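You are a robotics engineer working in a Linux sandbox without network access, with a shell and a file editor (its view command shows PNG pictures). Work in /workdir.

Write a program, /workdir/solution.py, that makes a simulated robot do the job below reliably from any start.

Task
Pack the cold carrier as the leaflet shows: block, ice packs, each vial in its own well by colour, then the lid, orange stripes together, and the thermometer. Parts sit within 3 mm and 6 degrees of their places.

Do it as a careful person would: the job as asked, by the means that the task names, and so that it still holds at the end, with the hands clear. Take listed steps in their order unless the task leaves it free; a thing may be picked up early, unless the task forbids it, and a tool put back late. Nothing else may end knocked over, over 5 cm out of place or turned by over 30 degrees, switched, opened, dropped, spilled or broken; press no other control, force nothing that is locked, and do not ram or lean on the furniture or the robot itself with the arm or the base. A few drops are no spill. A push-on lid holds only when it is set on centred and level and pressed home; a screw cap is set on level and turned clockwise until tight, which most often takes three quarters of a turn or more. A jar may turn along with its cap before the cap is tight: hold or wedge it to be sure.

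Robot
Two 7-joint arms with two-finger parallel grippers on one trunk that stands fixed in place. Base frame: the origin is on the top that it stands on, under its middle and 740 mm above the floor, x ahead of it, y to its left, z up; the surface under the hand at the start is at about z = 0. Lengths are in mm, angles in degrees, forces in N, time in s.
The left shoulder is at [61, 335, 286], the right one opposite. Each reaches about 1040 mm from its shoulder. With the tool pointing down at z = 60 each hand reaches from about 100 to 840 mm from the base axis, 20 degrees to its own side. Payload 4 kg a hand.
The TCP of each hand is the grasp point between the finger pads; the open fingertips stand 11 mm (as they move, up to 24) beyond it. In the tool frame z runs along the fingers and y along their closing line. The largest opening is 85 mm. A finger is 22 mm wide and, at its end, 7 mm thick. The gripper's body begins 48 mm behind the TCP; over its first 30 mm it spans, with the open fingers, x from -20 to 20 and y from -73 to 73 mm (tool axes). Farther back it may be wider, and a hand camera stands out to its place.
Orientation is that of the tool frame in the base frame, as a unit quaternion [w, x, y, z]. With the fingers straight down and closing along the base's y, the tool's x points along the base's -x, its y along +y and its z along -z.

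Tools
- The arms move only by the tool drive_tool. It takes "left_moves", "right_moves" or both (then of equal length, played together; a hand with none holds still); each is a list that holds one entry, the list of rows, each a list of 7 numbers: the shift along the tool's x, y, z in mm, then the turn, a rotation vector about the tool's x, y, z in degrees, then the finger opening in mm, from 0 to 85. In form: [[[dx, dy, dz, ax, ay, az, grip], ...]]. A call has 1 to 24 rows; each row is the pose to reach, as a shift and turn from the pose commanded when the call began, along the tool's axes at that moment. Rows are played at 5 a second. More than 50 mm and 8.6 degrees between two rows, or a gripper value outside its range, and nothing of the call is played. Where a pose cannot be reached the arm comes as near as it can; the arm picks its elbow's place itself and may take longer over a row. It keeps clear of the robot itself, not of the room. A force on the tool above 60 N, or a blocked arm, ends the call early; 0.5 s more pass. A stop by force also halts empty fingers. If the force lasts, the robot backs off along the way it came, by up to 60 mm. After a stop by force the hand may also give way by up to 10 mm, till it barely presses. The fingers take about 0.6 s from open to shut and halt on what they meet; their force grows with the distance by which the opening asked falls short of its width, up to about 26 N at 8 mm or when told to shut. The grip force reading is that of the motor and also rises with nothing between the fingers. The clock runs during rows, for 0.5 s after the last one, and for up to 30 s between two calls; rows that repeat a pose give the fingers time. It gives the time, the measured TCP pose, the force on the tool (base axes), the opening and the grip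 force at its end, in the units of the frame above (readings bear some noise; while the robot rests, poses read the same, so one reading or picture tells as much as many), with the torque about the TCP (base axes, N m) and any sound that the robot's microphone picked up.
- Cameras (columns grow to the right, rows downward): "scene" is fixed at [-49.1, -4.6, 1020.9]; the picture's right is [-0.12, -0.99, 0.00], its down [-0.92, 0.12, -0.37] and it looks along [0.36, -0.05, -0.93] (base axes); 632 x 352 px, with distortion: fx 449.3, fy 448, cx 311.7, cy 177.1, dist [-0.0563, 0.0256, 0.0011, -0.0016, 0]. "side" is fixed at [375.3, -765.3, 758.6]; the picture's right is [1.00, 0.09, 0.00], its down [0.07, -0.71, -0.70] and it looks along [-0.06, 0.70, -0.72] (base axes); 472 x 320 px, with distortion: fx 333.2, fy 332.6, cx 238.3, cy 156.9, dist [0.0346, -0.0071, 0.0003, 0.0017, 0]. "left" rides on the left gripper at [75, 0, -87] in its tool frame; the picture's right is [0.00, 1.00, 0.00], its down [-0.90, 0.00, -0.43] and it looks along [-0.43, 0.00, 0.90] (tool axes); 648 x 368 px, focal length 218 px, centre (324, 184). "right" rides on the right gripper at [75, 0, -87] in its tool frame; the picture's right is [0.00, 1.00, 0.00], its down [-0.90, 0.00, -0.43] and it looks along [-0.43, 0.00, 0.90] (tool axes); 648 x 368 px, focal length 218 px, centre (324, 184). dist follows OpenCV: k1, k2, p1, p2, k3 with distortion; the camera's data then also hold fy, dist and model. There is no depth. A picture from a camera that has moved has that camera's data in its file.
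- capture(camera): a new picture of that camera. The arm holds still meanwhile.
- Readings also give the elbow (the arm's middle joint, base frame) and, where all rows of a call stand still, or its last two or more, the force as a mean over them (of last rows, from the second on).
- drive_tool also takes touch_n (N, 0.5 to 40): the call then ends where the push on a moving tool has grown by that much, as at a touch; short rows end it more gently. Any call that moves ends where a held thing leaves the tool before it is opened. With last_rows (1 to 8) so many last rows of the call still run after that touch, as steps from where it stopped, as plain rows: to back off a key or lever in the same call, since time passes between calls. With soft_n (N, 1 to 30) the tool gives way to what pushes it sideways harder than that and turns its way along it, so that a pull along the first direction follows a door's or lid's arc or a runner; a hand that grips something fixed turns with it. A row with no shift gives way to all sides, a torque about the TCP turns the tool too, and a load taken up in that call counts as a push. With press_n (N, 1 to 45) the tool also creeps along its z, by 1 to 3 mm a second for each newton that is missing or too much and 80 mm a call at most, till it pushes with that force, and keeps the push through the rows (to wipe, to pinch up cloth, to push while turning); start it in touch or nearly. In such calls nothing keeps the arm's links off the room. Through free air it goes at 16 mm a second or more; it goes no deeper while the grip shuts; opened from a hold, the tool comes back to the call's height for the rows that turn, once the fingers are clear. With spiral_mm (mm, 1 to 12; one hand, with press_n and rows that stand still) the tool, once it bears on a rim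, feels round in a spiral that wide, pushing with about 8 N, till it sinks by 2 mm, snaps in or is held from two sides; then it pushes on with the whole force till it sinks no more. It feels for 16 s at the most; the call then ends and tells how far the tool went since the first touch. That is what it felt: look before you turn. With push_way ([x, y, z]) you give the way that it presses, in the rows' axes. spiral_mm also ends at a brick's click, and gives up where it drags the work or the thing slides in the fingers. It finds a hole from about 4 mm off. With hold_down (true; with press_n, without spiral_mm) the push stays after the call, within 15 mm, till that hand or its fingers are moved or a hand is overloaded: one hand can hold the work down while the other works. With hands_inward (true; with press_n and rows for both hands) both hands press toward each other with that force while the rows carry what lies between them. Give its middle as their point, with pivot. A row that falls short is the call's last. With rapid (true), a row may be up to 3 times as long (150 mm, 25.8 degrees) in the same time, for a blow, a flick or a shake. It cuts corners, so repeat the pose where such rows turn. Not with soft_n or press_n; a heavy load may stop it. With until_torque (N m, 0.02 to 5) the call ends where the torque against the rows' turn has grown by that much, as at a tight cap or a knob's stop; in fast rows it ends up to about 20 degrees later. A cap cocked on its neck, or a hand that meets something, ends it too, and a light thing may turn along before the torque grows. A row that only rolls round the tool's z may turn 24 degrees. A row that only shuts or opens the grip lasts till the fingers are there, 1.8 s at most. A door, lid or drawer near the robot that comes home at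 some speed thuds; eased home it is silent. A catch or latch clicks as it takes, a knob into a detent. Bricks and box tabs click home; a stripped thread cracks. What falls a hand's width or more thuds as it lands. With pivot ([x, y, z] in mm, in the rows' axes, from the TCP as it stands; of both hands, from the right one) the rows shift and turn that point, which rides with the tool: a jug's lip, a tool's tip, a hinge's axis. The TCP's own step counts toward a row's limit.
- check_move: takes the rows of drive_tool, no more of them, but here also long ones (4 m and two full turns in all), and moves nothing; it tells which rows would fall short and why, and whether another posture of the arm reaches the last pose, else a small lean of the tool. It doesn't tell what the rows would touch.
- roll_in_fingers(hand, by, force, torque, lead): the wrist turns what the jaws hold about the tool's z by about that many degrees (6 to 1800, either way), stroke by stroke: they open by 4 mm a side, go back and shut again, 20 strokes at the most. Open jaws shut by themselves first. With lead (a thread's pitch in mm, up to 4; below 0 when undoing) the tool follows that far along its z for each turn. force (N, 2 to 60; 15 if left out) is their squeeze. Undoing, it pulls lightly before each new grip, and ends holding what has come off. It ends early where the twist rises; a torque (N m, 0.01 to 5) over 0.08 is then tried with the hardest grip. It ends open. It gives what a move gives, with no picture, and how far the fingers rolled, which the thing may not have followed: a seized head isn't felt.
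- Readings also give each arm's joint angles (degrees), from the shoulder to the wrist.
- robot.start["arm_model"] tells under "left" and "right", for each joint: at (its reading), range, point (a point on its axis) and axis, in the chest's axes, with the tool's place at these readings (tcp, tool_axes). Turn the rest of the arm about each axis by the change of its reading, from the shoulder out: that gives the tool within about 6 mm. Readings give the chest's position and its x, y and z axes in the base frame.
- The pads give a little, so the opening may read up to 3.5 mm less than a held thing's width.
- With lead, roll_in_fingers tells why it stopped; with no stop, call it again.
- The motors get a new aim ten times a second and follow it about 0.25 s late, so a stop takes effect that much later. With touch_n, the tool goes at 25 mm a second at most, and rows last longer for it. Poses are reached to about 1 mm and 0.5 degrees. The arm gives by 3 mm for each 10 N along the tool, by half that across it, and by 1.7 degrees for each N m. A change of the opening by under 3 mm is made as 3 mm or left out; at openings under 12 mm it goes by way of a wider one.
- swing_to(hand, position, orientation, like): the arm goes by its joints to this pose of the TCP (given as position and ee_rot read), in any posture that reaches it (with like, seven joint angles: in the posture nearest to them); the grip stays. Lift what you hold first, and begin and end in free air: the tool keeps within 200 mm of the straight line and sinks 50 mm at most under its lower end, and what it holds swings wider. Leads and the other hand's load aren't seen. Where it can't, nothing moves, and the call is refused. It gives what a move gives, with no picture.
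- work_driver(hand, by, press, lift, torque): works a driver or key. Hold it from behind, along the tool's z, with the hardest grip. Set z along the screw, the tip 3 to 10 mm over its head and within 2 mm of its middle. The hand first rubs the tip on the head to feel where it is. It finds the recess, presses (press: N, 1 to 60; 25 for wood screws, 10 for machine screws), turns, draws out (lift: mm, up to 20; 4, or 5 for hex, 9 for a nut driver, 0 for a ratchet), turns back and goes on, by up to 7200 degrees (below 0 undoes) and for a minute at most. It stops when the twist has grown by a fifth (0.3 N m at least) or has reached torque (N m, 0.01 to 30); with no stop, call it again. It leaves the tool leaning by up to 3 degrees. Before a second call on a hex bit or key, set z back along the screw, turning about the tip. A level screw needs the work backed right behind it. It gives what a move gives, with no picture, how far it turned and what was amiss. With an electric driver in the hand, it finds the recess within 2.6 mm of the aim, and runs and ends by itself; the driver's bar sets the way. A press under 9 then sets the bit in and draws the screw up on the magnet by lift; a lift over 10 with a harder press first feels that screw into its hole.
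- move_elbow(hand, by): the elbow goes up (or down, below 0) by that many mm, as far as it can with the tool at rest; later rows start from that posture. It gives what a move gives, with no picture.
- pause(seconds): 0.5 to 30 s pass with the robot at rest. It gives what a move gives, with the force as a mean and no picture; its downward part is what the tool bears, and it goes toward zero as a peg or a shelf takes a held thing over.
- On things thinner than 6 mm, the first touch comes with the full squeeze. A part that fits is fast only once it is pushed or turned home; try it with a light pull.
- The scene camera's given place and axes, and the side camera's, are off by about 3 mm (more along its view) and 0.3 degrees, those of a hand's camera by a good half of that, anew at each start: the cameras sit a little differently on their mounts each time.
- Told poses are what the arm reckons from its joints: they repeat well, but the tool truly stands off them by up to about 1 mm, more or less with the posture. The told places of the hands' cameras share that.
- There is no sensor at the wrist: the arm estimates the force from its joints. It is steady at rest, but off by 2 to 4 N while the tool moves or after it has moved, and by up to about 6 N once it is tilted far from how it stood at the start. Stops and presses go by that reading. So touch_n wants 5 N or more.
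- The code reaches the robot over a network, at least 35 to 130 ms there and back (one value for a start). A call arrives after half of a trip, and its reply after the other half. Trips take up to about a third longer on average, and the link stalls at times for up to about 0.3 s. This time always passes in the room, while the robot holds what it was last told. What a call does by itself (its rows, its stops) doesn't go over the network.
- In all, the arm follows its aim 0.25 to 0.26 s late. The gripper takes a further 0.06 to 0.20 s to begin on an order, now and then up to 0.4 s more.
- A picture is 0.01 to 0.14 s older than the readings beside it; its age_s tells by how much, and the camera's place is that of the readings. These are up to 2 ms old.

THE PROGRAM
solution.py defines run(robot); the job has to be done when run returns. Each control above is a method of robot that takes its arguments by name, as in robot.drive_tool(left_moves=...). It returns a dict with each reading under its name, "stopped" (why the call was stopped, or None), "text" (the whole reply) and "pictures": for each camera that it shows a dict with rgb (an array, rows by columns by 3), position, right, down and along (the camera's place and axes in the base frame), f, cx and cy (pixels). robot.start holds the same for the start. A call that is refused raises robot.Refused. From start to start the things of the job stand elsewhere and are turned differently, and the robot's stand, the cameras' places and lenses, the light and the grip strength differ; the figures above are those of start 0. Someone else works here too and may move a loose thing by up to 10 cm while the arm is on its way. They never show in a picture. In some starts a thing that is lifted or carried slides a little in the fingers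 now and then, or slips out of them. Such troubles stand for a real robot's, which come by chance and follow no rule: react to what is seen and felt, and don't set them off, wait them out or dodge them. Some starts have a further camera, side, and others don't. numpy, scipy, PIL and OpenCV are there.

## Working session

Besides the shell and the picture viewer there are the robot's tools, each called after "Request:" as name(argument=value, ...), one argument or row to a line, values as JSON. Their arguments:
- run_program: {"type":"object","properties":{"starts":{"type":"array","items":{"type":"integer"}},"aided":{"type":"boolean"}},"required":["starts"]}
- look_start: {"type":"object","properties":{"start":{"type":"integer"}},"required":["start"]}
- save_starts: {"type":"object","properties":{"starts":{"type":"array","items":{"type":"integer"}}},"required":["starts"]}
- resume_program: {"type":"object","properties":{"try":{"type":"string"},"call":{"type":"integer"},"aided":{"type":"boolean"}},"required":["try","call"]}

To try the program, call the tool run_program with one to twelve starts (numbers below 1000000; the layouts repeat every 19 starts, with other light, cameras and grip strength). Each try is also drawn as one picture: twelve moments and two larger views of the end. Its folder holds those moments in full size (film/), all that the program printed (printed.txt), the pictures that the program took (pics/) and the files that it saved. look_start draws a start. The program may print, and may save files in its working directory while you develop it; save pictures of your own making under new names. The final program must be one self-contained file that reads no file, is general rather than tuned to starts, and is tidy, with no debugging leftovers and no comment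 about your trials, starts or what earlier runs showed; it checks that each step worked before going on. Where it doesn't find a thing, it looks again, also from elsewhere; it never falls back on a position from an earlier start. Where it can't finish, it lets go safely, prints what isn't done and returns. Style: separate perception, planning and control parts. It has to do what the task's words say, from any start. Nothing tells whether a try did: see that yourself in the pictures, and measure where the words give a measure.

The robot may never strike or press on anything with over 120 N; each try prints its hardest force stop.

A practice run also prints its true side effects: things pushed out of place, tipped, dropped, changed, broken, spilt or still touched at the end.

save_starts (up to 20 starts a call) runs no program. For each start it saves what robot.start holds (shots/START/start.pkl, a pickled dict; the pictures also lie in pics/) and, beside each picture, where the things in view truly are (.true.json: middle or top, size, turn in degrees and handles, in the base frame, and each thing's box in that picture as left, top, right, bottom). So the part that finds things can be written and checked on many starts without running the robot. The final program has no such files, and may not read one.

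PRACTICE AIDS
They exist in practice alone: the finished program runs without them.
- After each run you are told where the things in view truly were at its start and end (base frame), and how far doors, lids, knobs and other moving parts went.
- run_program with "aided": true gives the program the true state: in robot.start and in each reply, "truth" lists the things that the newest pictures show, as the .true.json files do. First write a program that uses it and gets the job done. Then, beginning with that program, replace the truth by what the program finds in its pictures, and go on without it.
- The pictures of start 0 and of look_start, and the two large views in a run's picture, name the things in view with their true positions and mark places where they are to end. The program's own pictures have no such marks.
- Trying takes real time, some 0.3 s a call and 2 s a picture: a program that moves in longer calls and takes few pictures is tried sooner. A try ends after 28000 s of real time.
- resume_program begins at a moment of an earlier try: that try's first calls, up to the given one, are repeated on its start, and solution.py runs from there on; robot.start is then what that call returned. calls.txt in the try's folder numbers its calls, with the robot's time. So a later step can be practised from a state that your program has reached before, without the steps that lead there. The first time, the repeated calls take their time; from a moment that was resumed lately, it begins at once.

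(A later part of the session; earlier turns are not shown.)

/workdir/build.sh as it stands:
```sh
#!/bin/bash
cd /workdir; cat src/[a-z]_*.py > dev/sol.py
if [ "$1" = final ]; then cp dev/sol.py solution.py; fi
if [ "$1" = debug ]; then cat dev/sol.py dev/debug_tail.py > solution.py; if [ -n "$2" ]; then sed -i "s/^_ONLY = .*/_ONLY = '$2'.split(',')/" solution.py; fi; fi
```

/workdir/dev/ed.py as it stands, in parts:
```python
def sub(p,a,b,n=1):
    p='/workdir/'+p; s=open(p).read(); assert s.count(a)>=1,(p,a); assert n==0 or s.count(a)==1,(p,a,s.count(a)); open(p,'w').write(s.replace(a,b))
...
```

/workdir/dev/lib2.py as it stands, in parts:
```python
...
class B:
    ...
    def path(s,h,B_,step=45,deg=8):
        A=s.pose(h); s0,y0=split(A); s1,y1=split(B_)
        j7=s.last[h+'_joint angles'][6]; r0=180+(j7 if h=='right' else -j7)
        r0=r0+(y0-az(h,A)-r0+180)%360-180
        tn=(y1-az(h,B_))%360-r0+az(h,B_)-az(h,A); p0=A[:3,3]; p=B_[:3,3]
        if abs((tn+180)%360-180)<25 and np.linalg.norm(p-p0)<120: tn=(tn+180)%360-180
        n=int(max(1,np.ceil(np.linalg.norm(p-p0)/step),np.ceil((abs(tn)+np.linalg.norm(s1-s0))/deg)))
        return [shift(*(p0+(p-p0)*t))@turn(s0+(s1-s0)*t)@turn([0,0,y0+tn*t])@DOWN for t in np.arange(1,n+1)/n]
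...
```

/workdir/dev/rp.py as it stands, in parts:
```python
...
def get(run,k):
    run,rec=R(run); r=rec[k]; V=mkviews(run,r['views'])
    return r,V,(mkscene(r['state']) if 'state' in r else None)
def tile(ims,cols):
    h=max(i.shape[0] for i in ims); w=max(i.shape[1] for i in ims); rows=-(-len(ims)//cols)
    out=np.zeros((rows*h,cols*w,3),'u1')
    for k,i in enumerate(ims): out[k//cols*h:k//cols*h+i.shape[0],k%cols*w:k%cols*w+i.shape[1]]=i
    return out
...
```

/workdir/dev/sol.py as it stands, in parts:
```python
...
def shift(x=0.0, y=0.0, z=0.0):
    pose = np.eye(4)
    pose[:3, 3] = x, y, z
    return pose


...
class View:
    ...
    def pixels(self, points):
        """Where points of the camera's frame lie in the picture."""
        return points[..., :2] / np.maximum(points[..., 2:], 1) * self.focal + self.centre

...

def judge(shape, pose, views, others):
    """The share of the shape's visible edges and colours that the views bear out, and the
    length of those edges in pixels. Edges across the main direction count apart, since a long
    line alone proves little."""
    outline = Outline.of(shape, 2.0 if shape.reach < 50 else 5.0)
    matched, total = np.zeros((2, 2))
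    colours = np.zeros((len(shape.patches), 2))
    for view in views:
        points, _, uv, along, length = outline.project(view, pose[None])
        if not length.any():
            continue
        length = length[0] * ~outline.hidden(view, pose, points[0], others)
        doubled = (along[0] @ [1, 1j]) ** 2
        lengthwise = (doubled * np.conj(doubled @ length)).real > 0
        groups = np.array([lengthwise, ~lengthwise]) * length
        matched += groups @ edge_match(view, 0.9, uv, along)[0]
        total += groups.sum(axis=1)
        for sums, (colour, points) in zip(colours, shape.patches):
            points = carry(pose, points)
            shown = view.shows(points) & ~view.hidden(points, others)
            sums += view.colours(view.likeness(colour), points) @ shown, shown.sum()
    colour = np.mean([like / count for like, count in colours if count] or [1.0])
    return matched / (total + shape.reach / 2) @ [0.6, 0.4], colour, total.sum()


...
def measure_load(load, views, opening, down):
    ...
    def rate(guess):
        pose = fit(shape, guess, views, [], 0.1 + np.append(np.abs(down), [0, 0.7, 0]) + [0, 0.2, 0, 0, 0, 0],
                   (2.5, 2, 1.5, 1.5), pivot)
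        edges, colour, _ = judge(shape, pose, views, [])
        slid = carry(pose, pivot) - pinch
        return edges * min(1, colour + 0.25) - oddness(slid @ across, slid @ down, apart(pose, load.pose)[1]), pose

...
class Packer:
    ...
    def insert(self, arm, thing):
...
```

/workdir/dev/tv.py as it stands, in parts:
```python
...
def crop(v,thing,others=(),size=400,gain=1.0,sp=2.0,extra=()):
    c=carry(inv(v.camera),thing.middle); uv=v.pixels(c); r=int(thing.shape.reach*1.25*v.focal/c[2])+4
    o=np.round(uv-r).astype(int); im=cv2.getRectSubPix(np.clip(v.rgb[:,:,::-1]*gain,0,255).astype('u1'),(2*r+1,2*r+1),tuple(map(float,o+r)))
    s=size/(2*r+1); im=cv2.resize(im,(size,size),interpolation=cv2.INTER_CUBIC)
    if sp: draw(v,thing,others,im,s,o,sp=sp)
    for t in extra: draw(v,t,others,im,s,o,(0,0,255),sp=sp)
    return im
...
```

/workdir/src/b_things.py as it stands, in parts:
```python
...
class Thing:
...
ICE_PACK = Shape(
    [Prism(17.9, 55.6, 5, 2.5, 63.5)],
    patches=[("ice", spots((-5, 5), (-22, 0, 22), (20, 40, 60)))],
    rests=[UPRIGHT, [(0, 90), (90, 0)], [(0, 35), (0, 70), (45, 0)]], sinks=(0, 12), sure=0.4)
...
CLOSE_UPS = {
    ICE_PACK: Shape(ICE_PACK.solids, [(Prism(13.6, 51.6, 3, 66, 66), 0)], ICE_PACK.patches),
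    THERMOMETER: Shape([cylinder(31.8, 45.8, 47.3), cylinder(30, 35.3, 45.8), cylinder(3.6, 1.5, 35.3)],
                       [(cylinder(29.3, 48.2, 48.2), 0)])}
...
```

```bash
cd /workdir; cat src/f_control.py src/g_job.py
```

```text
# ======================================================================================
# Control
# ======================================================================================


class Mishap(Exception):
    """An attempt has gone wrong; the step can be tried again."""


class Unfinished(Exception):
    """The job can't be finished."""


class Arm:
    """One arm with its gripper and its camera, driven in the base frame."""

    def __init__(self, robot, hand):
        self.robot, self.hand = robot, hand
        self.reading = robot.start
        self.bias = np.zeros(3)  # of the position that is read, against that of the camera
        self.lens = np.eye(4)    # the camera's true pose in its told frame
        self.aim = self.pose     # the pose that the present command stands for
        self.order = 85          # the opening that is asked for
        self.load = None         # the thing in the fingers, with its pose in the tool's frame
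        self.grasp = None

    @property
    def pose(self):
        w, x, y, z = self.reading[f"{self.hand}_ee_rot"]
        pose = shift(*(self.reading[f"{self.hand}_position"] - self.bias))
        pose[:3, :3] = Rotation.from_quat([x, y, z, w]).as_matrix()
        return pose

    @property
    def width(self):
        return self.reading[f"{self.hand}_gripper_width"]

    @property
    def opening(self):
        return self.grasp.width if self.load else self.order

    def _rows(self, poses):
        steps = inv(self.aim) @ np.array(poses)
        return {f"{self.hand}_moves": [[[*step[:3, 3].tolist(), *rotation_vector(step).tolist(),
                                         float(self.order)] for step in steps]]}

    def _drive(self, poses, **options):
        """Plays one call; tells whether the tool has come to its last pose."""
        try:
            self.reading = self.robot.drive_tool(**self._rows(poses), **options)
        except self.robot.Refused as refusal:
            raise Mishap(f"a move was refused: {refusal}") from refusal
        distance, angle = apart(self.pose, poses[-1])
        arrived = not self.reading["stopped"] and distance < 6 and angle < 4 and "press_n" not in options
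        miss = inv(poses[-1]) @ self.pose
        self.aim = (poses[-1] @ shift(*0.65 * miss[:3, 3]) @ turn(*0.4 * rotation_vector(miss))
                    if arrived else self.pose)
        if self.load and abs(self.width - self.grasp.width) > 5:
            raise Mishap(f"the {self.load.name} has slipped")
        return arrived

    def can_follow(self, path):
        rows = path[::-1][::len(path) // 24 + 1][::-1]
        try:
            return "fall short" not in self.robot.check_move(**self._rows(rows))["text"]
        except self.robot.Refused:
            return False

    def follow(self, path):
        path = path + path[-1:]
        for first in range(0, len(path), 23):
            if not self._drive(path[first:first + 23]):
                raise Mishap(f"the {self.hand} arm was stopped on its way")

    def rise(self, height):
        self._drive(glide(self.aim, raised(self.aim, height), spacing=20) + [raised(self.aim, height)])

    def lower(self, pose, force, stops=()):
        """Sinks to a pose unless it touches something first; tells whether it did.

        At the heights given as stops it halts, which lets it take out its error.
        """
        for height in (*stops, 0):
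            goal = raised(pose, height)
            if height == 0 or goal[2, 3] < self.aim[2, 3] - 3:
                path = glide(self.aim, goal, spacing=max(3.0, apart(self.aim, goal)[0] / 22))
                self._drive(path + path[-1:], touch_n=force)
                if self.reading["stopped"]:
                    return True
        return False

    def press(self, force, **options):
        """Pushes straight down; the push stays till the tool is moved."""
        self._drive([self.aim] * 6, press_n=force, push_way=(-self.aim[2, :3]).tolist(), **options)

    def grip(self, opening):
        self.order = opening
        self._drive([self.aim])

    def take_picture(self):
        """A picture, the camera's told pose and the tool's pose."""
        picture = self.robot.capture(camera=self.hand)["pictures"][self.hand]
        told = shift(*picture["position"])
        axes = np.column_stack([picture["right"], picture["down"], picture["along"]])
        told[:3, :3] = Rotation.from_matrix(axes).as_matrix()
        tool = told @ inv(CAMERA_MOUNT)
        self.bias += 0.3 * (self.pose - tool)[:3, 3]
        return picture, told, tool

    def look(self):
        picture, told, tool = self.take_picture()
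        return View(picture, told @ self.lens, self.width), tool


SURVEY = {"right": ((480, -40), (300, -40), (300, -260), (480, -260), (480, -480), (300, -480)),
          "left": ((480, 480), (480, 300), (480, 120), (300, 120), (300, 300), (300, 480))}
ATTEMPTS = 9


class Packer:
    """Carries out the leaflet's steps, looking before and after each."""

    def __init__(self, robot):
        self.arms = {hand: Arm(robot, hand) for hand in SHOULDERS}
        self.scene = Scene()
        self.planner = Planner(self.scene)

    def pack(self):
        self.first_survey()
        attempts = collections.Counter()
        while self.undone():
            thing = self.scene.things[self.undone()[0]]
            attempts[thing] += 1
            if attempts[thing] > ATTEMPTS:
                raise Unfinished(f"the {thing.name} won't go in")
            try:
                self.carry_out(thing)
            except Mishap as mishap:
                print(f"Trying again: {mishap}.")
                self.recover()

    def undone(self):
        if self.scene.things["base"].pose is None:
            return list(STEPS)
        return [name for name in STEPS if not self.scene.is_done(name)]

    # Moving about

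    def move(self, arm, goal):
        routes = self.planner.routes(arm.hand, arm.aim, goal, arm.opening, arm.load)
        for path in itertools.islice(routes, 4):
            if len(path) < 4 or arm.can_follow(path):
                return arm.follow(path)
        self.planner.failures.append((arm.hand, goal))
        raise Mishap(f"the {arm.hand} hand has no way to {goal[:3, 3].round()}")

    def park(self, arm):
        if max(apart(arm.aim, parking(arm.hand))) > 10:
            self.move(arm, parking(arm.hand))

    def use(self, hand):
        """The arm of that hand, with the other one out of its way."""
        for arm in self.arms.values():
            if arm.hand != hand:
                self.park(arm)
        return self.arms[hand]

    # Looking

    def first_survey(self):
        """Calibrates the hand cameras on the open fingers and finds everything on the table."""
        views = []
        for hand, points in SURVEY.items():
            arm, shots = self.use(hand), []
            for point in points:
                self.move(arm, tool_pose((*point, 300)))
                shots.append(arm.take_picture())
            arm.lens = calibrate([picture for picture, _, _ in shots])
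            views += [View(picture, told @ arm.lens, 85) for picture, told, _ in shots]
        self.scene.find_missing(views)

    def look_from(self, arm, poses):
        """The views, each with the tool's pose, from those of the poses that can be reached."""
        seen = []
        for pose in poses:
            if next(self.planner.routes(arm.hand, arm.aim, pose, arm.opening, arm.load), None):
                self.move(arm, pose)
                seen.append(arm.look())
        if not seen:
            raise Mishap("there is no place to look from")
        return seen

    def look_over(self, points, distance):
        """Views of points on the table, each by the nearer hand."""
        views = []
        side = np.median([point[1] for point in points])
        split = 0 if np.ptp([point[1] for point in points]) > 300 else np.copysign(1e4, -side)
        for hand, own in (("right", lambda y: y <= split), ("left", lambda y: y > split)):
            poses = [self.planner.viewpoint(hand, point, distance) for point in points if own(point[1])]
            poses = [pose for pose in poses if pose is not None]
            if poses:
                arm = self.use(hand)
                arm.order = 85
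                views += [view for view, _ in self.look_from(arm, poses)]
        return views

    def seek(self, thing):
        """Looks for a lost thing round its last place, then all over the table."""
        rounds = [(spots((300, 480), range(-480, 481, 192), [0]), 300, TABLE),
                  (spots((200, 360, 520), range(-480, 481, 160), [0]), 190, TABLE)]
        if thing.last_place is not None:
            ring = thing.last_place * [1, 1, 0] + [(-55, -70, 0), (55, -70, 0), (55, 70, 0), (-55, 70, 0)]
            rounds.insert(0, (ring, 190, around(thing.last_place, 170)))
        for points, distance, area in rounds:
            views = self.look_over(sorted(points, key=lambda point: point[1]), distance)
            hints = [self.scene.seat(thing.name)] if thing.name in STEPS else []
            if self.scene.find(thing, views, area, hints):
                self.scene.review(views, thing)
                return
        raise Unfinished(f"the {thing.name} is not to be found")

    def inspect(self, arm, thing, pose, distance):
        """Measures a thing from two viewpoints that lie the distance back from a tool pose."""
        hover = self.planner.in_the_clear(arm.hand, pose @ shift(z=-distance), arm.opening)
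        if hover is None:
            self.planner.failures.append((arm.hand, pose))
            raise Mishap(f"there is no room to look at the {thing.name}")
        sides = self.planner.beside(arm.hand, hover, 70, arm.opening)[:1]
        views = [view for view, _ in self.look_from(arm, sides + [hover])]
        if not self.scene.find(thing, views, around(thing.middle, 115), [thing.pose]):
            if thing.doubtful:
                thing.refuted.append(thing.middle)
            self.scene.lose(thing)
            raise Mishap(f"the {thing.name} is not where it was")
        self.scene.review(views, thing)

    # The steps

    def targets(self, thing):
        """The poses in which a part counts as seated, each with how much less it is wanted."""
        seat = self.scene.seat(thing.name)
        return [(seat @ turned, 60 * (thing.turn_known and index > 0))
                for index, turned in enumerate(symmetries(thing.shape))]

    def plan(self, thing, hands):
        """The best transfer, and whether it ends in the seat rather than at a stop on the way."""
        tools = {hand: self.arms[hand].aim for hand in hands}
        if self.scene.is_seated(thing.name):
            return next(self.planner.transfers(tools, thing, self.targets(thing)[:1]), None), True
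        direct = next(self.planner.transfers(tools, thing, self.targets(thing)), None)
        if direct and direct.cost < 260:
            return direct, True
        detour = next(self.planner.detours(tools, thing, self.targets(thing)), None)
        return (direct, True) if direct and not (detour and detour.cost < direct.cost + 80) else (detour, False)

    def carry_out(self, thing):
        for needed in (self.scene.things["base"], thing):
            if needed.pose is None:
                self.seek(needed)
        transfer, direct = self.plan(thing, self.arms)
        for _ in range(4):
            if transfer is None:
                raise Unfinished(f"the {thing.name} can't be taken where it is")
            arm, viewed = self.use(transfer.hand), transfer.pick
            arm.order = transfer.opening
            if thing.doubtful:
                self.inspect(arm, thing, tool_pose(thing.middle, heading(viewed[:, 0]) + 180), 140)
            self.inspect(arm, thing, viewed, 70)
            if self.scene.is_done(thing.name):
                return
            transfer, direct = self.plan(thing, [arm.hand])
            if transfer is None:
                transfer, direct = self.plan(thing, self.arms)
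            elif apart(transfer.pick, viewed)[0] < 25 and apart(transfer.pick, viewed)[1] < 50:
                break
        else:
            raise Mishap(f"the {thing.name} doesn't stay where it is seen")
        in_its_hole = self.scene.is_seated(thing.name)
        self.pick(arm, thing, transfer)
        if in_its_hole:
            arm.follow(next(path for path in (glide(arm.aim, transfer.place, way) for way in (False, True))
                            if can_pass(arm.hand, path)))
            arm.follow([transfer.place])
            self.let_go(arm, transfer.release)
        elif direct:
            self.insert(arm, thing)
        else:
            return self.set_down(arm, transfer)
        self.verify(arm, thing)

    def pick(self, arm, thing, transfer):
        arm.order = transfer.opening
        above = self.planner.in_the_clear(arm.hand, raised(transfer.pick, 25), arm.opening)
        self.planner.failures.append((arm.hand, transfer.pick))
        if above is None:
            raise Mishap(f"there is no room over the {thing.name}")
        self.move(arm, above)
        if arm.lower(transfer.pick, 9, stops=(12,)):
            if arm.pose[2, 3] > transfer.pick[2, 3] + 3:
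                raise Mishap(f"the fingers met something on the way to the {thing.name}")
            arm.rise(1)
        arm.grip(0)
        if abs(arm.width - transfer.grasp.width) > 4:
            arm.grip(transfer.opening)
            raise Mishap(f"the fingers didn't close on the {thing.name}")
        self.planner.failures.pop()
        off = (inv(arm.pose) @ transfer.pick)[:3, 3] * [1, 0, 1]
        arm.load = Thing(thing.name, thing.shape, shift(*off) @ inv(transfer.grasp.pose))
        arm.grasp = transfer.grasp
        self.scene.lose(thing)

    def placing(self, arm, targets):
        """The best way to bring the thing in the fingers to one of the targets."""
        grasp = Grasp(inv(arm.load.pose), arm.grasp.width, 0)
        thing = self.scene.things[arm.load.name]
        transfer = next(self.planner.transfers({arm.hand: arm.aim}, thing, targets, [grasp]), None)
        if transfer is None:
            raise Mishap(f"the {thing.name} can't be put in the way it is held")
        return transfer

    def line_up(self, arm, thing):
        """Measures the load and the carrier from over the seat; gives the transfer that is left."""
        step, height = STEPS[thing.name], 25
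        spread = 55 + 2 * np.abs(carry(arm.load.pose, thing.shape.skin)[:, 1]).max()
        for _ in range(4):
            place = self.placing(arm, self.targets(thing)).place
            hover = self.planner.in_the_clear(arm.hand, raised(place, step.depth + height), arm.opening, arm.load)
            if hover is None:
                raise Mishap("there is no room over the carrier")
            sides = self.planner.beside(arm.hand, hover, spread, arm.opening, arm.load)
            seen = self.look_from(arm, sides[:2] + [hover])
            held = measure_load(arm.load, [view.from_tool(tool) for view, tool in seen[-2:]], arm.width,
                                -arm.aim[2, :3])
            if held is None:
                raise Mishap(f"the {thing.name} hangs in the fingers in an unknown way")
            arm.load.pose = held
            views = [view.past(Thing(thing.name, thing.shape, tool @ held)) for view, tool in seen]
            if not self.scene.follow_carrier(views):
                height += 70
                continue
            if step.support == "block":
                self.scene.refine_block(views)
            transfer = self.placing(arm, self.targets(thing))
            if height == 25 and apart(transfer.place, place)[0] < 20:
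                return transfer
            height = 25
        raise Mishap("the carrier is not to be seen")

    def insert(self, arm, thing):
        depth = STEPS[thing.name].depth
        for _ in range(3):
            transfer = self.line_up(arm, thing)
            if self.feel_in(arm, transfer.place, depth):
                if thing.shape is LID:
                    arm.press(20)
                    arm.press(4)
                return self.let_go(arm, transfer.release)
            arm.rise(depth + 30 + transfer.place[2, 3] - arm.pose[2, 3])
        raise Mishap(f"the {thing.name} doesn't find its hole")

    def feel_in(self, arm, place, depth):
        """Lowers the load into its hole; tells whether it has come to bear deep in it."""
        if not arm.lower(raised(place, -10), 7, stops=(depth + 23, depth + 14)):
            return False
        for options in ({}, {"spiral_mm": 4}):
            if 2.5 < arm.pose[2, 3] - place[2, 3] < depth + 10:
                arm.press(12, **options)
                if not options and arm.pose[2, 3] - place[2, 3] < depth - 15:
                    break
        return arm.pose[2, 3] - place[2, 3] < max(4, depth - 13)

    def set_down(self, arm, transfer):
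        above = self.planner.in_the_clear(arm.hand, raised(transfer.place, 30), arm.opening, arm.load)
        if above is None:
            self.planner.failures.append((arm.hand, transfer.place))
            raise Mishap(f"there is no room to set the {arm.load.name} down")
        self.move(arm, above)
        arm.lower(raised(transfer.place, -40), 6)
        self.let_go(arm, transfer.release)

    def let_go(self, arm, opening):
        load, arm.load = arm.load, None
        self.scene.things[load.name].pose = arm.pose @ load.pose
        arm.grip(opening)
        arm.rise(50)

    def verify(self, arm, thing):
        """Looks whether a part has stayed where it was let go."""
        arm.order = 60
        hover = self.planner.in_the_clear(arm.hand, raised(arm.aim, 20), arm.opening)
        sides = self.planner.beside(arm.hand, hover, 70, arm.opening)[:1]
        views = [view for view, _ in self.look_from(arm, [hover] + sides)]
        if thing.shape is not LID:
            self.scene.follow_carrier(views)
        if not (self.scene.find(thing, views, None, [thing.pose]) and self.scene.is_seated(thing.name)
                or self.scene.find(thing, views, around(thing.middle, 115), [thing.pose])):
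            self.scene.lose(thing)

    # Mishaps

    def recover(self):
        """Brings the hands into a safe state: empty, and clear of everything."""
        for arm in self.arms.values():
            for _ in range(3):
                try:
                    self.clear_hand(arm)
                    break
                except Mishap as mishap:
                    print(f"While putting things right, {mishap}.")

    def clear_hand(self, arm):
        if arm.load and arm.width < 2:
            thing = self.scene.things[arm.load.name]
            thing.last_place, arm.load = carry(arm.pose @ arm.load.pose, thing.shape.middle), None
        if arm.load:
            arm.grasp = Grasp(arm.grasp.pose, arm.width, 0)
        if arm.pose[2, 3] < 200:
            arm.rise(60)
        if arm.load:
            self.set_down(arm, self.planner.way_out(arm.hand, arm.aim, arm.load, arm.grasp.width))

    def leave(self):
        self.recover()
        for arm in self.arms.values():
            try:
                self.park(arm)
            except Mishap:
                arm.rise(100)


def run(robot):
    packer = Packer(robot)
    try:
        packer.pack()
        print("The carrier is packed.")
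    except (Mishap, Unfinished) as trouble:
        print(f"Stopped: {trouble}. Not done: {', '.join(packer.undone())}.")
    packer.leave()
```

```bash
cd /workdir; cat dev/debug_tail.py dev/lg.sh dev/rp.py dev/lds.py dev/ld.py dev/ed.py; ls runs/013_start0; cat runs/013_start0/printed.txt | tail -30
```

```text
# ---------------------------------------------------------------- debugging (not in the final file)
import pickle as _pk, time as _time, traceback as _tb
_G = dict(n=0, t=0.0, truth=[], rec=[], log=None, cap=None, cpu=0.0)
_ONLY = []
_CLS = {"base": "cold carrier base", "block": "cold block", "lid": "cold carrier lid", "thermometer": "dial thermometer"}


def _log(*a):
    print(*a, file=_G["log"], flush=True)


def _d(T):
    return '(%.1f,%.1f,%.1f l%.0f y%.0f)' % (*T[:3, 3], np.degrees(np.arccos(np.clip(-T[2, 2], -1, 1))), heading(-T[:, 0]))


def _vs_truth(name, shape, pose):
    m = carry(pose, shape.middle)
    s = '[%.1f,%.1f,%.1f t%.1f y%.1f]' % (*m, tilt(pose), heading(pose[:, 0]))
    cls = _CLS.get(name, "frozen vial" if "vial" in name else "ice pack" if "ice" in name else None)
    c = [t for t in _G["truth"] if t["name"] == cls and "centre" in t]
    if c:
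        t = min(c, key=lambda t: norm(m - t["centre"]))
        e = m - t["centre"]
        s += ' err(%.1f,%.1f,%.1f) true t%s y%s' % (*e, t.get("tilt"), t.get("yaw"))
    return s


class _Spy:
    def __init__(self, robot):
        self.robot, self.start, self.Refused = robot, robot.start, robot.Refused

    def __getattr__(self, name):
        f = getattr(self.robot, name)

        def call(**k):
            _G["n"] += 1
            try:
                r = f(**k)
            except self.Refused as e:
                _log('  #%d %s REFUSED %s' % (_G["n"], name, str(e)[:200]))
                raise
            if r.get("truth") is not None:
                _G["truth"] = r["truth"]
            if name == "capture":
                _G["cap"] = (_G["n"], k["camera"])
            elif name == "check_move":
                if "fall short" in r["text"]:
                    _log('  #%d check: %s' % (_G["n"], r["text"][:260].replace("\n", " ")))
            else:
                h = k.get("hand") or ("left" if "left_moves" in k else "right")
                rows = k.get(h + "_moves", [[[0] * 7]])[0]
                w, x, y, z = r[h + "_ee_rot"]
                T = shift(*r[h + "_position"]); T[:3, :3] = Rotation.from_quat([x, y, z, w]).as_matrix()
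                opts = {a: b for a, b in k.items() if "moves" not in a and a != "push_way"}
                known = ("time_s", "stopped", "text", "pictures", "truth", "chest", "left joints", "right joints")
                extra = {a: b for a, b in r.items() if not a.startswith(("left_", "right_") + known)}
                _G["t"] = r["time_s"]
                _log('  #%d %.0fs %s%s n%d %s g%.0f w%.1f F%s j%s %s%s%s' % (
                    _G["n"], r["time_s"], h[0], '' if name == 'drive_tool' else ' ' + name, len(rows), _d(T), rows[-1][6], r[h + "_gripper_width"],
                    np.round(r[h + "_ft_force"]).astype(int).tolist(), np.round(r[h + "_joint angles"]).astype(int).tolist(),
                    opts or '', ' STOP ' + str(r["stopped"]).replace('the force on the tool changed by as much as was asked','touch').split('; the commanded')[0].replace('stopped in ','')[:160] if r["stopped"] else '', ' ' + str(extra)[:300] if extra else ''))
            return r
        return call


def _wrap(cls, name, after=None, before=None):
    f = getattr(cls, name)

    def g(*a, **k):
        memo = before(*a, **k) if before else None
        r = f(*a, **k)
        if after:
            after(r, memo, *a, **k)
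        return r
    setattr(cls, name, g)


def _desc(views):
    return [dict(cap=v.cap, camera=v.camera, opening=v.opening_, distance=v.distance, load=getattr(v, "load_", None)) for v in views]


def _state(scene):
    return {n: (None if t.pose is None else t.pose.copy(), t.shape is VIAL_BOARD, t.turn_known, t.doubtful, list(t.refuted)) for n, t in scene.things.items()}


def _view_init(r, memo, self, picture, camera, opening):
    self.cap, self.opening_ = picture.get("cap"), opening


def _past(r, memo, self, load):
    r.load_ = (load.name, load.pose)


def _pic(r, memo, self):
    r[0]["cap"] = _G["cap"]


def _find_before(self, thing, views, area, hints=()):
    _G["rec"].append(dict(kind="find", n=_G["n"], name=thing.name, state=_state(self), views=_desc(views), area=area, hints=list(hints), truth=_G["truth"]))
    _G["rated"] = []
    return _time.process_time()


def _rate(r, memo, self, thing, guess, views, bare):
    _G.setdefault("rated", []).append(r)


def _find(r, memo, self, thing, views, area, hints=()):
    R = sorted(_G["rated"], key=lambda p: -p[0])
    best = R[0]
    other = max([s for s, p in R if norm(carry(p, thing.shape.middle) - carry(best[1], thing.shape.middle)) > 5] or [0])
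    hint = _G["rated"][0][0] if hints else 0
    _log('find[%d] %s %s %.2f/%.2f hint %.2f %s %s%s %.1fs' % (
        len(_G["rec"]) - 1, thing.name, 'ok' if r else 'NOT FOUND', best[0], other, hint, _vs_truth(thing.name, thing.shape, thing.pose if r else best[1]),
        'DOUBT ' if r and thing.doubtful else '', 'needle %.1f' % self.needle_error() if r and thing.turn_known else '', _time.process_time() - memo))


def _block(r, memo, self, views):
    _log('block', _vs_truth("block", BLOCK, self.things["block"].pose), 'vs seat %.2f %.2f' % apart(self.things["block"].pose, self.seat("block")))


_measure_load = measure_load


def measure_load(load, views, opening, down):
    _G["rec"].append(dict(kind="load", n=_G["n"], name=load.name, pose=load.pose, views=_desc(views), opening=opening, truth=_G["truth"], tool=_G["tool"]))
    t = _time.process_time()
    pose = _measure_load(load, views, opening, down)
    sc = measure_load.scores if hasattr(measure_load, "scores") else ((0,), (0,))
    if pose is None:
        _log('load[%d] NOT SEEN %.2f %.2f' % (len(_G["rec"]) - 1, sc[0][0], sc[1][0]))
    else:
        _log('load[%d] kept %.2f slid %.2f foot moved %s turn %s %s %.1fs' % (len(_G["rec"]) - 1, sc[0][0], sc[1][0], np.round(pose[:3, 3] - load.pose[:3, 3], 1),
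             np.round(rotation_vector(pose @ inv(load.pose)), 1), _vs_truth(load.name, load.shape, _G["tool"] @ pose), _time.process_time() - t))
    return pose


def _look(r, memo, self):
    _G["tool"] = r[1]


def _say(label):
    def before(self, *a, **k):
        _log('== %s %s' % (label, ' '.join(x.name if isinstance(x, Thing) else x.hand if isinstance(x, Arm) else
             'c%.0f pick%s place%s o%d/%d' % (x.cost, _d(x.pick), _d(x.place), x.opening, x.release) if isinstance(x, Transfer) else '' for x in a)))
    return before


def _lined(r, memo, self, *a):
    _log('   place', _d(r.place))


def _mishap_init(self, *a):
    Exception.__init__(self, *a)
    _log('!! MISHAP', *a)


_run = run


def run(robot):
    _G["log"] = open("log.txt", "w")
    _G["truth"] = robot.start.get("truth") or []
    _wrap(View, "__init__", _view_init); _wrap(View, "past", _past); _wrap(Arm, "take_picture", _pic); _wrap(Arm, "look", _look)
    _wrap(Scene, "find", _find, _find_before); _wrap(Scene, "rate", _rate); _wrap(Scene, "refine_block", _block)
    for n in ("carry_out", "pick", "insert", "set_down", "let_go", "verify", "recover", "seek", "inspect", "leave"):
        _wrap(Packer, n, None, _say(n))
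    _wrap(Packer, "line_up", _lined)
    Mishap.__init__ = _mishap_init
    if _ONLY:
        _undone = Packer.undone
        Packer.undone = lambda self: [n for n in _undone(self) if n in _ONLY]
    try:
        _run(_Spy(robot))
    except BaseException:
        _log(_tb.format_exc())
        print(_tb.format_exc()[-600:])
    finally:
        _pk.dump(_G["rec"], open("rec.pkl", "wb"))
        print("calls", _G["n"], "time", _G["t"], "cpu %.0f" % _time.process_time())
#!/bin/bash
# compact log: drop plain moves
f=$(ls -d /workdir/runs/$1* | head -1)/log.txt
grep -v '^  #[0-9]* [0-9]*s [lr] n[0-9]* ([^)]*) g[0-9]* w[0-9.]* F\[[^]]*\] j\[[^]]*\] *$' $f | grep -v "touch_n': 9} *$" | sed 's/ j\[[^]]*\]//' | cut -c1-${2:-200}
import sys; sys.path.insert(0,'/workdir/dev')
import pickle, json, glob, os, time
from sol import *
import sol
from tv import draw, crop
_C={}
def picture(run,cap):
    n,h=cap; d='/workdir/runs/%s/'%run
    if ('p',run) not in _C:
        caps=[int(l.split()[0]) for l in open(d+'calls.txt') if 'capture' in l]
        fs=sorted((f[:-4] for f in glob.glob(d+'pics/*.png') if not os.path.basename(f).startswith('000')),key=lambda f:int(os.path.basename(f).split('_')[0]))
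        _C['p',run]=dict(zip(caps[-len(fs):],fs))
    f=_C['p',run][n]
    p=json.load(open(f+'.json')); p['rgb']=cv2.imread(f+'.png')[:,:,::-1].copy(); return p
def shape_of(name): return Scene().things[name].shape
def mkviews(run,descs):
    out=[]
    for d in descs:
        v=View(picture(run,d['cap']),d['camera'],d['opening']); v.distance=d['distance']; v.cap=d['cap']
        if d['load']: v=v.past(Thing(d['load'][0],shape_of(d['load'][0]),d['load'][1]))
        out.append(v)
    return out
def mkscene(state):
    S=Scene()
    for n,(p,vb,tk,db,rf) in state.items():
        t=S.things[n]; t.pose,t.turn_known,t.doubtful,t.refuted=p,tk,db,list(rf)
        if vb: t.shape=VIAL_BOARD
    return S
def R(run):
    run=os.path.basename(glob.glob('/workdir/runs/%s*'%run)[0])
    if run not in _C: _C[run]=pickle.load(open('/workdir/runs/%s/rec.pkl'%run,'rb'))
    return run,_C[run]
def get(run,k):
    run,rec=R(run); r=rec[k]; V=mkviews(run,r['views'])
    return r,V,(mkscene(r['state']) if 'state' in r else None)
def tile(ims,cols):
    h=max(i.shape[0] for i in ims); w=max(i.shape[1] for i in ims); rows=-(-len(ims)//cols)
    out=np.zeros((rows*h,cols*w,3),'u1')
    for k,i in enumerate(ims): out[k//cols*h:k//cols*h+i.shape[0],k%cols*w:k%cols*w+i.shape[1]]=i
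    return out
if __name__=='__main__':
    # rp.py run k k k : redo finds/loads and draw
    ims=[]
    for k in map(int,sys.argv[2:]):
        r,V,S=get(sys.argv[1],k)
        if r['kind']=='find':
            th=S.things[r['name']]; ok=S.find(th,V,r['area'],r['hints']); sc,p=max(S.rated,key=lambda q:q[0]); T=Thing(th.name,th.shape,p); O=S.known(th)
            print(k,r['name'],ok,round(sc,2),np.round(judge(th.shape,p,V,O),2),np.round(judge(th.shape,p,[v.without(O) for v in V],O),2))
        else:
            T=Thing(r['name'],shape_of(r['name']),r['pose']); p=measure_load(T,V,r['opening'],-r['tool'][2,:3]); O=[]
            print(k,r['name'],[round(s[0],2) for s in measure_load.scores])
            if p is not None: T.pose=p
        for v in V[-4:]:
            if v.shows(T.middle).any() or r['kind']=='load': ims.append(crop(v,T,O,330))
    cv2.imwrite('/workdir/view/rp.png',tile(ims,4))
from rp import *
for run in sys.argv[1:]:
  for d in sorted(glob.glob('/workdir/runs/%s*'%run)):
    run_,rec=R(os.path.basename(d))
    for k,r in enumerate(rec):
        if r['kind']!='load': continue
        V=mkviews(run_,r['views']); T=Thing(r['name'],shape_of(r['name']),r['pose']); t=time.time(); p=measure_load(T,V,r['opening'],-r['tool'][2,:3]); (s0,p0),(s1,p1)=measure_load.scores
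        if p is None: print(run_,k,r['name'],'NONE %.2f %.2f'%(s0,s1)); continue
        h={'block':42,'lid':94,'thermometer':48}.get(r['name'],50 if 'vial' in r['name'] else 66); W=r['tool']@p; m=carry(W,np.array([0,0,h/2])); m0=carry(r['tool']@r['pose'],np.array([0,0,h/2]))
        tr=min([t for t in r['truth'] if 'centre' in t],key=lambda t:norm(m-t['centre'])) if r['truth'] else dict(centre=m,tilt=-1)
        print(run_,k,r['name'],'%.2f %.2f'%(s0,s1),'moved',(p[:3,3]-r['pose'][:3,3]).round(1),'%.1f'%apart(p,r['pose'])[1],'err',(m-tr['centre']).round(1),'prior err',(m0-tr['centre']).round(1),'tilt %.1f'%tilt(W),tr['tilt'],'%.1fs'%(time.time()-t))
from rp import *
ims=[]
for a in sys.argv[1:]:
    run,k=a.split(':'); r,V,S=get(run,int(k))
    T=Thing(r['name'],shape_of(r['name']),r['pose']); p=measure_load(T,V,r['opening'],-r['tool'][2,:3]); (s0,p0),(s1,p1)=measure_load.scores
    print(a,r['name'],round(s0,2),round(s1,2))
    for v in V[-2:]: ims.append(crop(v,Thing(T.name,T.shape,p0),[],440,gain=1.5,sp=1.0))
    ims.append(crop(V[-1],T,[],440,gain=1.5,sp=0))
cv2.imwrite('/workdir/view/rp.png',tile(ims,3))
def sub(p,a,b,n=1):
    p='/workdir/'+p; s=open(p).read(); assert s.count(a)>=1,(p,a); assert n==0 or s.count(a)==1,(p,a,s.count(a)); open(p,'w').write(s.replace(a,b))
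def between(p,a,b,new):
    p='/workdir/'+p; s=open(p).read(); i=s.index(a); j=s.index(b,i+1) if b else len(s); open(p,'w').write(s[:i]+new+s[j:])
A,B,C,D,E,F,G=['src/'+n+'.py' for n in('a_geometry','b_things','c_perception','d_scene','e_planning','f_control','g_job')]
calls.txt
film
film.png
pics
printed.txt
solution.py
6 {} 1.9 [445.8, -310.0, 71.2] [0.0, -2.2, 3.5] 9.7 None {}
20 {'touch_n': 7} 5.0 [446.7, -310.4, 40.4] [-2.0, -2.4, 2.9] 9.7 stopped in row 13 (right hand): the force on the tool changed by as much as was asked; the commanded pose now lies on the row's line, as far along as the tool got {}
6 {'press_n': 22} 6.8 [446.7, -310.2, 40.3] [-6.2, -3.4, 21.7] 9.7 None {}
ght_grasp_force: 1.0
right_joint angles: [-36.4, 55.8, -63.3, 116.0, 65.2, 54.8, 116.6]
right_elbow: [331.8, -541.1, 527.1]
right joints allow a turn about the tool's z of: [360.0, -60.0]
chest position: [-0.2, 0.2, 285.9]
chest axes: [[1.0, 0.0, 0.0003], [0.0, 1.0, -0.0002], [-0.0003, 0.0002, 1.0]]
[446.7, -310.2, 40.3] [-6.2, -3.3, 21.5]
1 {} 9.2 [446.7, -310.2, 40.3] [-6.2, -3.3, 21.4] 9.7 None {}
4 {} 10.5 [446.3, -310.0, 82.0] [0.9, -1.1, 0.5] 9.7 None {}
1 {} 11.3 [446.2, -310.0, 81.7] [0.9, -1.1, 0.5] 9.7 None {}
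22 {'touch_n': 7} 15.1 [446.3, -310.4, 40.3] [1.0, -1.5, 2.5] 9.7 stopped in row 16 (right hand): the force on the tool changed by as much as was asked; the commanded pose now lies on the row's line, as far along as the tool got {}
6 {'press_n': 12, 'spiral_mm': 2} 32.3 [445.4, -310.3, 40.1] [1.9, -4.7, 10.3] 10.1 None {'the right tool went since the first touch': [-0.8, -0.1, 0.0]}
 116.4, 63.8, 52.2, 116.4]
right_elbow: [329.2, -531.9, 539.0]
right joints allow a turn about the tool's z of: [360.0, -70.0]
the right tool went since the first touch: [-0.8, -0.1, 0.0]
chest position: [-0.1, 0.2, 285.9]
chest axes: [[1.0, 0.0, 0.0001], [0.0, 1.0, -0.0001], [-0.0001, 0.0001, 1.0]]
[445.4, -310.2, 40.1] [1.9, -4.4, 10.3]
1 {} 34.7 [445.4, -310.2, 40.1] [1.9, -4.5, 10.3] 10.1 None {}
4 {} 36.0 [442.6, -307.9, 86.9] [0.5, -1.7, 1.3] 9.7 None {}
1 {} 36.8 [442.6, -307.8, 86.7] [0.5, -1.7, 1.3] 9.7 None {}
22 {'touch_n': 7} 40.9 [442.9, -307.7, 40.3] [0.5, -1.2, 2.5] 9.7 stopped in row 17 (right hand): the force on the tool changed by as much as was asked; the commanded pose now lies on the row's line, as far along as the tool got {}
4 {} 42.3 [442.6, -307.4, 90.3] [0.7, -1.5, -0.4] 9.7 None {}
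```

```bash
cd /workdir/dev; export OMP_NUM_THREADS=1 OPENBLAS_NUM_THREADS=1; python3 lds.py 011 012; python3 - <<'E'
from ed import *
sub(C,'''def judge(shape, pose, views, others):
    """The share of the shape's visible edges and colours that the views bear out, and the
    length of those edges in pixels. Edges across the main direction count apart, since a long
    line alone proves little."""''','''def judge(shape, pose, views, others, held=False):
    """The share of the shape's visible edges and colours that the views bear out, and the
    length of those edges in pixels. Edges across the main direction count apart, since a long
    line alone proves little. Of a held thing, those from finger to finger count most."""''')
sub(C,'''        lengthwise = (doubled * np.conj(doubled @ length)).real > 0
''','''        lengthwise = doubled.real < 0.5 if held else (doubled * np.conj(doubled @ length)).real > 0
''')
sub(C,'''    return matched / (total + shape.reach / 2) @ [0.6, 0.4], colour, total.sum()''','''    weights = (0.3, 0.7) if held else (0.6, 0.4)
    return matched / (total + shape.reach / 2) @ weights, colour, total.sum()''')
sub(D,"judge(shape, pose, views, [])\n        slid","judge(shape, pose, views, [], held=True)\n        slid")
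E
cd ..; ./build.sh; cd dev; echo; python3 lds.py 011 012
```

```text
011_start0 16 block 0.25 0.70 moved [-0.2  0.   6.5] 0.4 err [ 0.7 -0.3  0.1] prior err [ 0.8 -0.2  6.6] tilt 0.5 0 0.2s
011_start0 21 first ice pack 0.53 0.53 moved [-0.5  0.  -0.2] 0.5 err [-0.4  0.1 -0. ] prior err [-0.4 -0.1 -0.3] tilt 0.5 1 0.2s
011_start0 26 second ice pack 0.59 0.59 moved [ 0.3 -0.1  0.4] 0.2 err [-0.9 -0.5  0.2] prior err [-1.1 -0.3  0.6] tilt 0.1 1 0.2s
011_start0 38 green vial 0.49 0.49 moved [-0.2 -0.1  0.3] 0.3 err [ 0.3 -0.2  0.4] prior err [ 0.5 -0.3  0.6] tilt 0.3 0 0.2s
012_start0 16 block 0.63 0.63 moved [-0.1 -0.4 -0.4] 0.1 err [ 0.3  0.8 -0.1] prior err [ 0.3  0.4 -0.5] tilt 0.1 0 0.2s
012_start0 21 first ice pack 0.55 0.55 moved [-0.4 -0.   0.4] 0.5 err [-0.7  0.2 -0.2] prior err [-0.7  0.   0.2] tilt 0.5 0 0.1s
012_start0 26 second ice pack 0.45 0.44 moved [ 0.6  0.1 -0.2] 0.3 err [-1.4 -0.9  3.9] prior err [-1.3 -0.4  3.8] tilt 0.3 0 0.1s
012_start0 31 green vial 0.49 0.49 moved [0.1 0.  0.6] 0.1 err [ 0.1 -0.2  1.2] prior err [ 0.  -0.2  1.8] tilt 0.4 0 0.2s
012_start0 36 red vial 0.60 0.60 moved [-0.4 -0.3 -0.4] 0.3 err [ 0.1  0.1 -0.1] prior err [ 0.4  0.  -0.6] tilt 0.3 1 0.2s
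012_start0 41 white vial 0.47 0.47 moved [-0.   0.2 -0.3] 0.1 err [-0.1 -0.7  0.5] prior err [-0.2 -0.6  0.2] tilt 0.6 1 0.2s
012_start0 47 yellow vial 0.49 0.49 moved [-0.2  0.1  0.4] 0.2 err [0.1 0.  0. ] prior err [0.1 0.2 0.4] tilt 0.2 0 0.2s
012_start0 52 black vial 0.59 0.59 moved [-0.2  0.  -0.3] 0.2 err [-0.2 -0.3  1.2] prior err [-0.2 -0.2  0.9] tilt 0.6 0 0.2s
012_start0 57 blue vial 0.48 0.48 moved [-0.2 -0.  -0.2] 0.2 err [-0.5 -0.2  0.5] prior err [-0.5 -0.2  0.4] tilt 0.4 0 0.2s
012_start0 62 lid 0.69 0.69 moved [ 0.2 -0.1 -0. ] 0.1 err [-1.  -0.3  0.3] prior err [-1.2 -0.4  0.2] tilt 0.3 0 0.2s
012_start0 65 thermometer 0.28 0.34 moved [-6.2  0.1 -0.5] 7.8 err [ 0.6 -2.1 -2. ] prior err [ 0.5  0.6 -3.4] tilt 7.3 5 0.2s

011_start0 16 block 0.23 0.70 moved [-0.2  0.   6.5] 0.4 err [ 0.7 -0.3  0.1] prior err [ 0.8 -0.2  6.6] tilt 0.5 0 0.2s
011_start0 21 first ice pack 0.58 0.58 moved [-0.5  0.  -0.2] 0.5 err [-0.4  0.1 -0. ] prior err [-0.4 -0.1 -0.3] tilt 0.5 1 0.2s
011_start0 26 second ice pack 0.62 0.62 moved [ 0.3 -0.1  0.4] 0.2 err [-0.9 -0.5  0.2] prior err [-1.1 -0.3  0.6] tilt 0.1 1 0.1s
011_start0 38 green vial 0.52 0.52 moved [-0.2 -0.1  0.3] 0.3 err [ 0.3 -0.2  0.4] prior err [ 0.5 -0.3  0.6] tilt 0.3 0 0.2s
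012_start0 16 block 0.63 0.63 moved [-0.1 -0.4 -0.4] 0.1 err [ 0.3  0.8 -0.1] prior err [ 0.3  0.4 -0.5] tilt 0.1 0 0.2s
012_start0 21 first ice pack 0.59 0.58 moved [-0.4 -0.   0.4] 0.5 err [-0.7  0.2 -0.2] prior err [-0.7  0.   0.2] tilt 0.5 0 0.2s
012_start0 26 second ice pack 0.36 0.34 moved [ 0.6  0.1 -0.2] 0.3 err [-1.4 -0.9  3.9] prior err [-1.3 -0.4  3.8] tilt 0.3 0 0.2s
012_start0 31 green vial 0.51 0.51 moved [0.1 0.  0.6] 0.1 err [ 0.1 -0.2  1.2] prior err [ 0.  -0.2  1.8] tilt 0.4 0 0.2s
012_start0 36 red vial 0.62 0.62 moved [-0.4 -0.3 -0.4] 0.3 err [ 0.1  0.1 -0.1] prior err [ 0.4  0.  -0.6] tilt 0.3 1 0.2s
012_start0 41 white vial 0.44 0.44 moved [-0.   0.2 -0.3] 0.1 err [-0.1 -0.7  0.5] prior err [-0.2 -0.6  0.2] tilt 0.6 1 0.1s
012_start0 47 yellow vial 0.47 0.47 moved [-0.2  0.1  0.4] 0.2 err [0.1 0.  0. ] prior err [0.1 0.2 0.4] tilt 0.2 0 0.2s
012_start0 52 black vial 0.61 0.61 moved [-0.2  0.  -0.3] 0.2 err [-0.2 -0.3  1.2] prior err [-0.2 -0.2  0.9] tilt 0.6 0 0.2s
012_start0 57 blue vial 0.52 0.52 moved [-0.2 -0.  -0.2] 0.2 err [-0.5 -0.2  0.5] prior err [-0.5 -0.2  0.4] tilt 0.4 0 0.2s
012_start0 62 lid 0.64 0.64 moved [ 0.2 -0.1 -0. ] 0.1 err [-1.  -0.3  0.3] prior err [-1.2 -0.4  0.2] tilt 0.3 0 0.2s
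012_start0 65 thermometer 0.30 0.37 moved [-6.2  0.1 -0.5] 7.8 err [ 0.6 -2.1 -2. ] prior err [ 0.5  0.6 -3.4] tilt 7.3 5 0.2s
```

```bash
cd /workdir/dev; export OMP_NUM_THREADS=1 OPENBLAS_NUM_THREADS=1; cat > /tmp/t.py <<'E'
import sys; sys.path.insert(0,'/workdir/dev')
from rp import *
r,V,S=get('012',26)
sh=CLOSE_UPS[ICE_PACK]
ims=[]
for dz in (-2,0,1,2,3,3.7,4.5,6):
    p=shift(z=dz)@r['pose']
    print(dz,[np.round(judge(sh,p,[v],[],True)[0],2) for v in V])
for v in V:
  for dz in (0,3.7):
    ims.append(crop(v,Thing('a',sh,shift(z=dz)@r['pose']),[],440,gain=1.5,sp=1.5))
  ims.append(crop(v,Thing('a',sh,shift(z=dz)@r['pose']),[],440,gain=1.5,sp=0))
cv2.imwrite('/workdir/view/rp.png',tile(ims,3))
E
python3 /tmp/t.py
```

```text
-2 [np.float64(0.2), np.float64(0.23)]
0 [np.float64(0.46), np.float64(0.19)]
1 [np.float64(0.47), np.float64(0.17)]
2 [np.float64(0.35), np.float64(0.24)]
3 [np.float64(0.23), np.float64(0.36)]
3.7 [np.float64(0.19), np.float64(0.43)]
4.5 [np.float64(0.16), np.float64(0.42)]
6 [np.float64(0.17), np.float64(0.34)]
```

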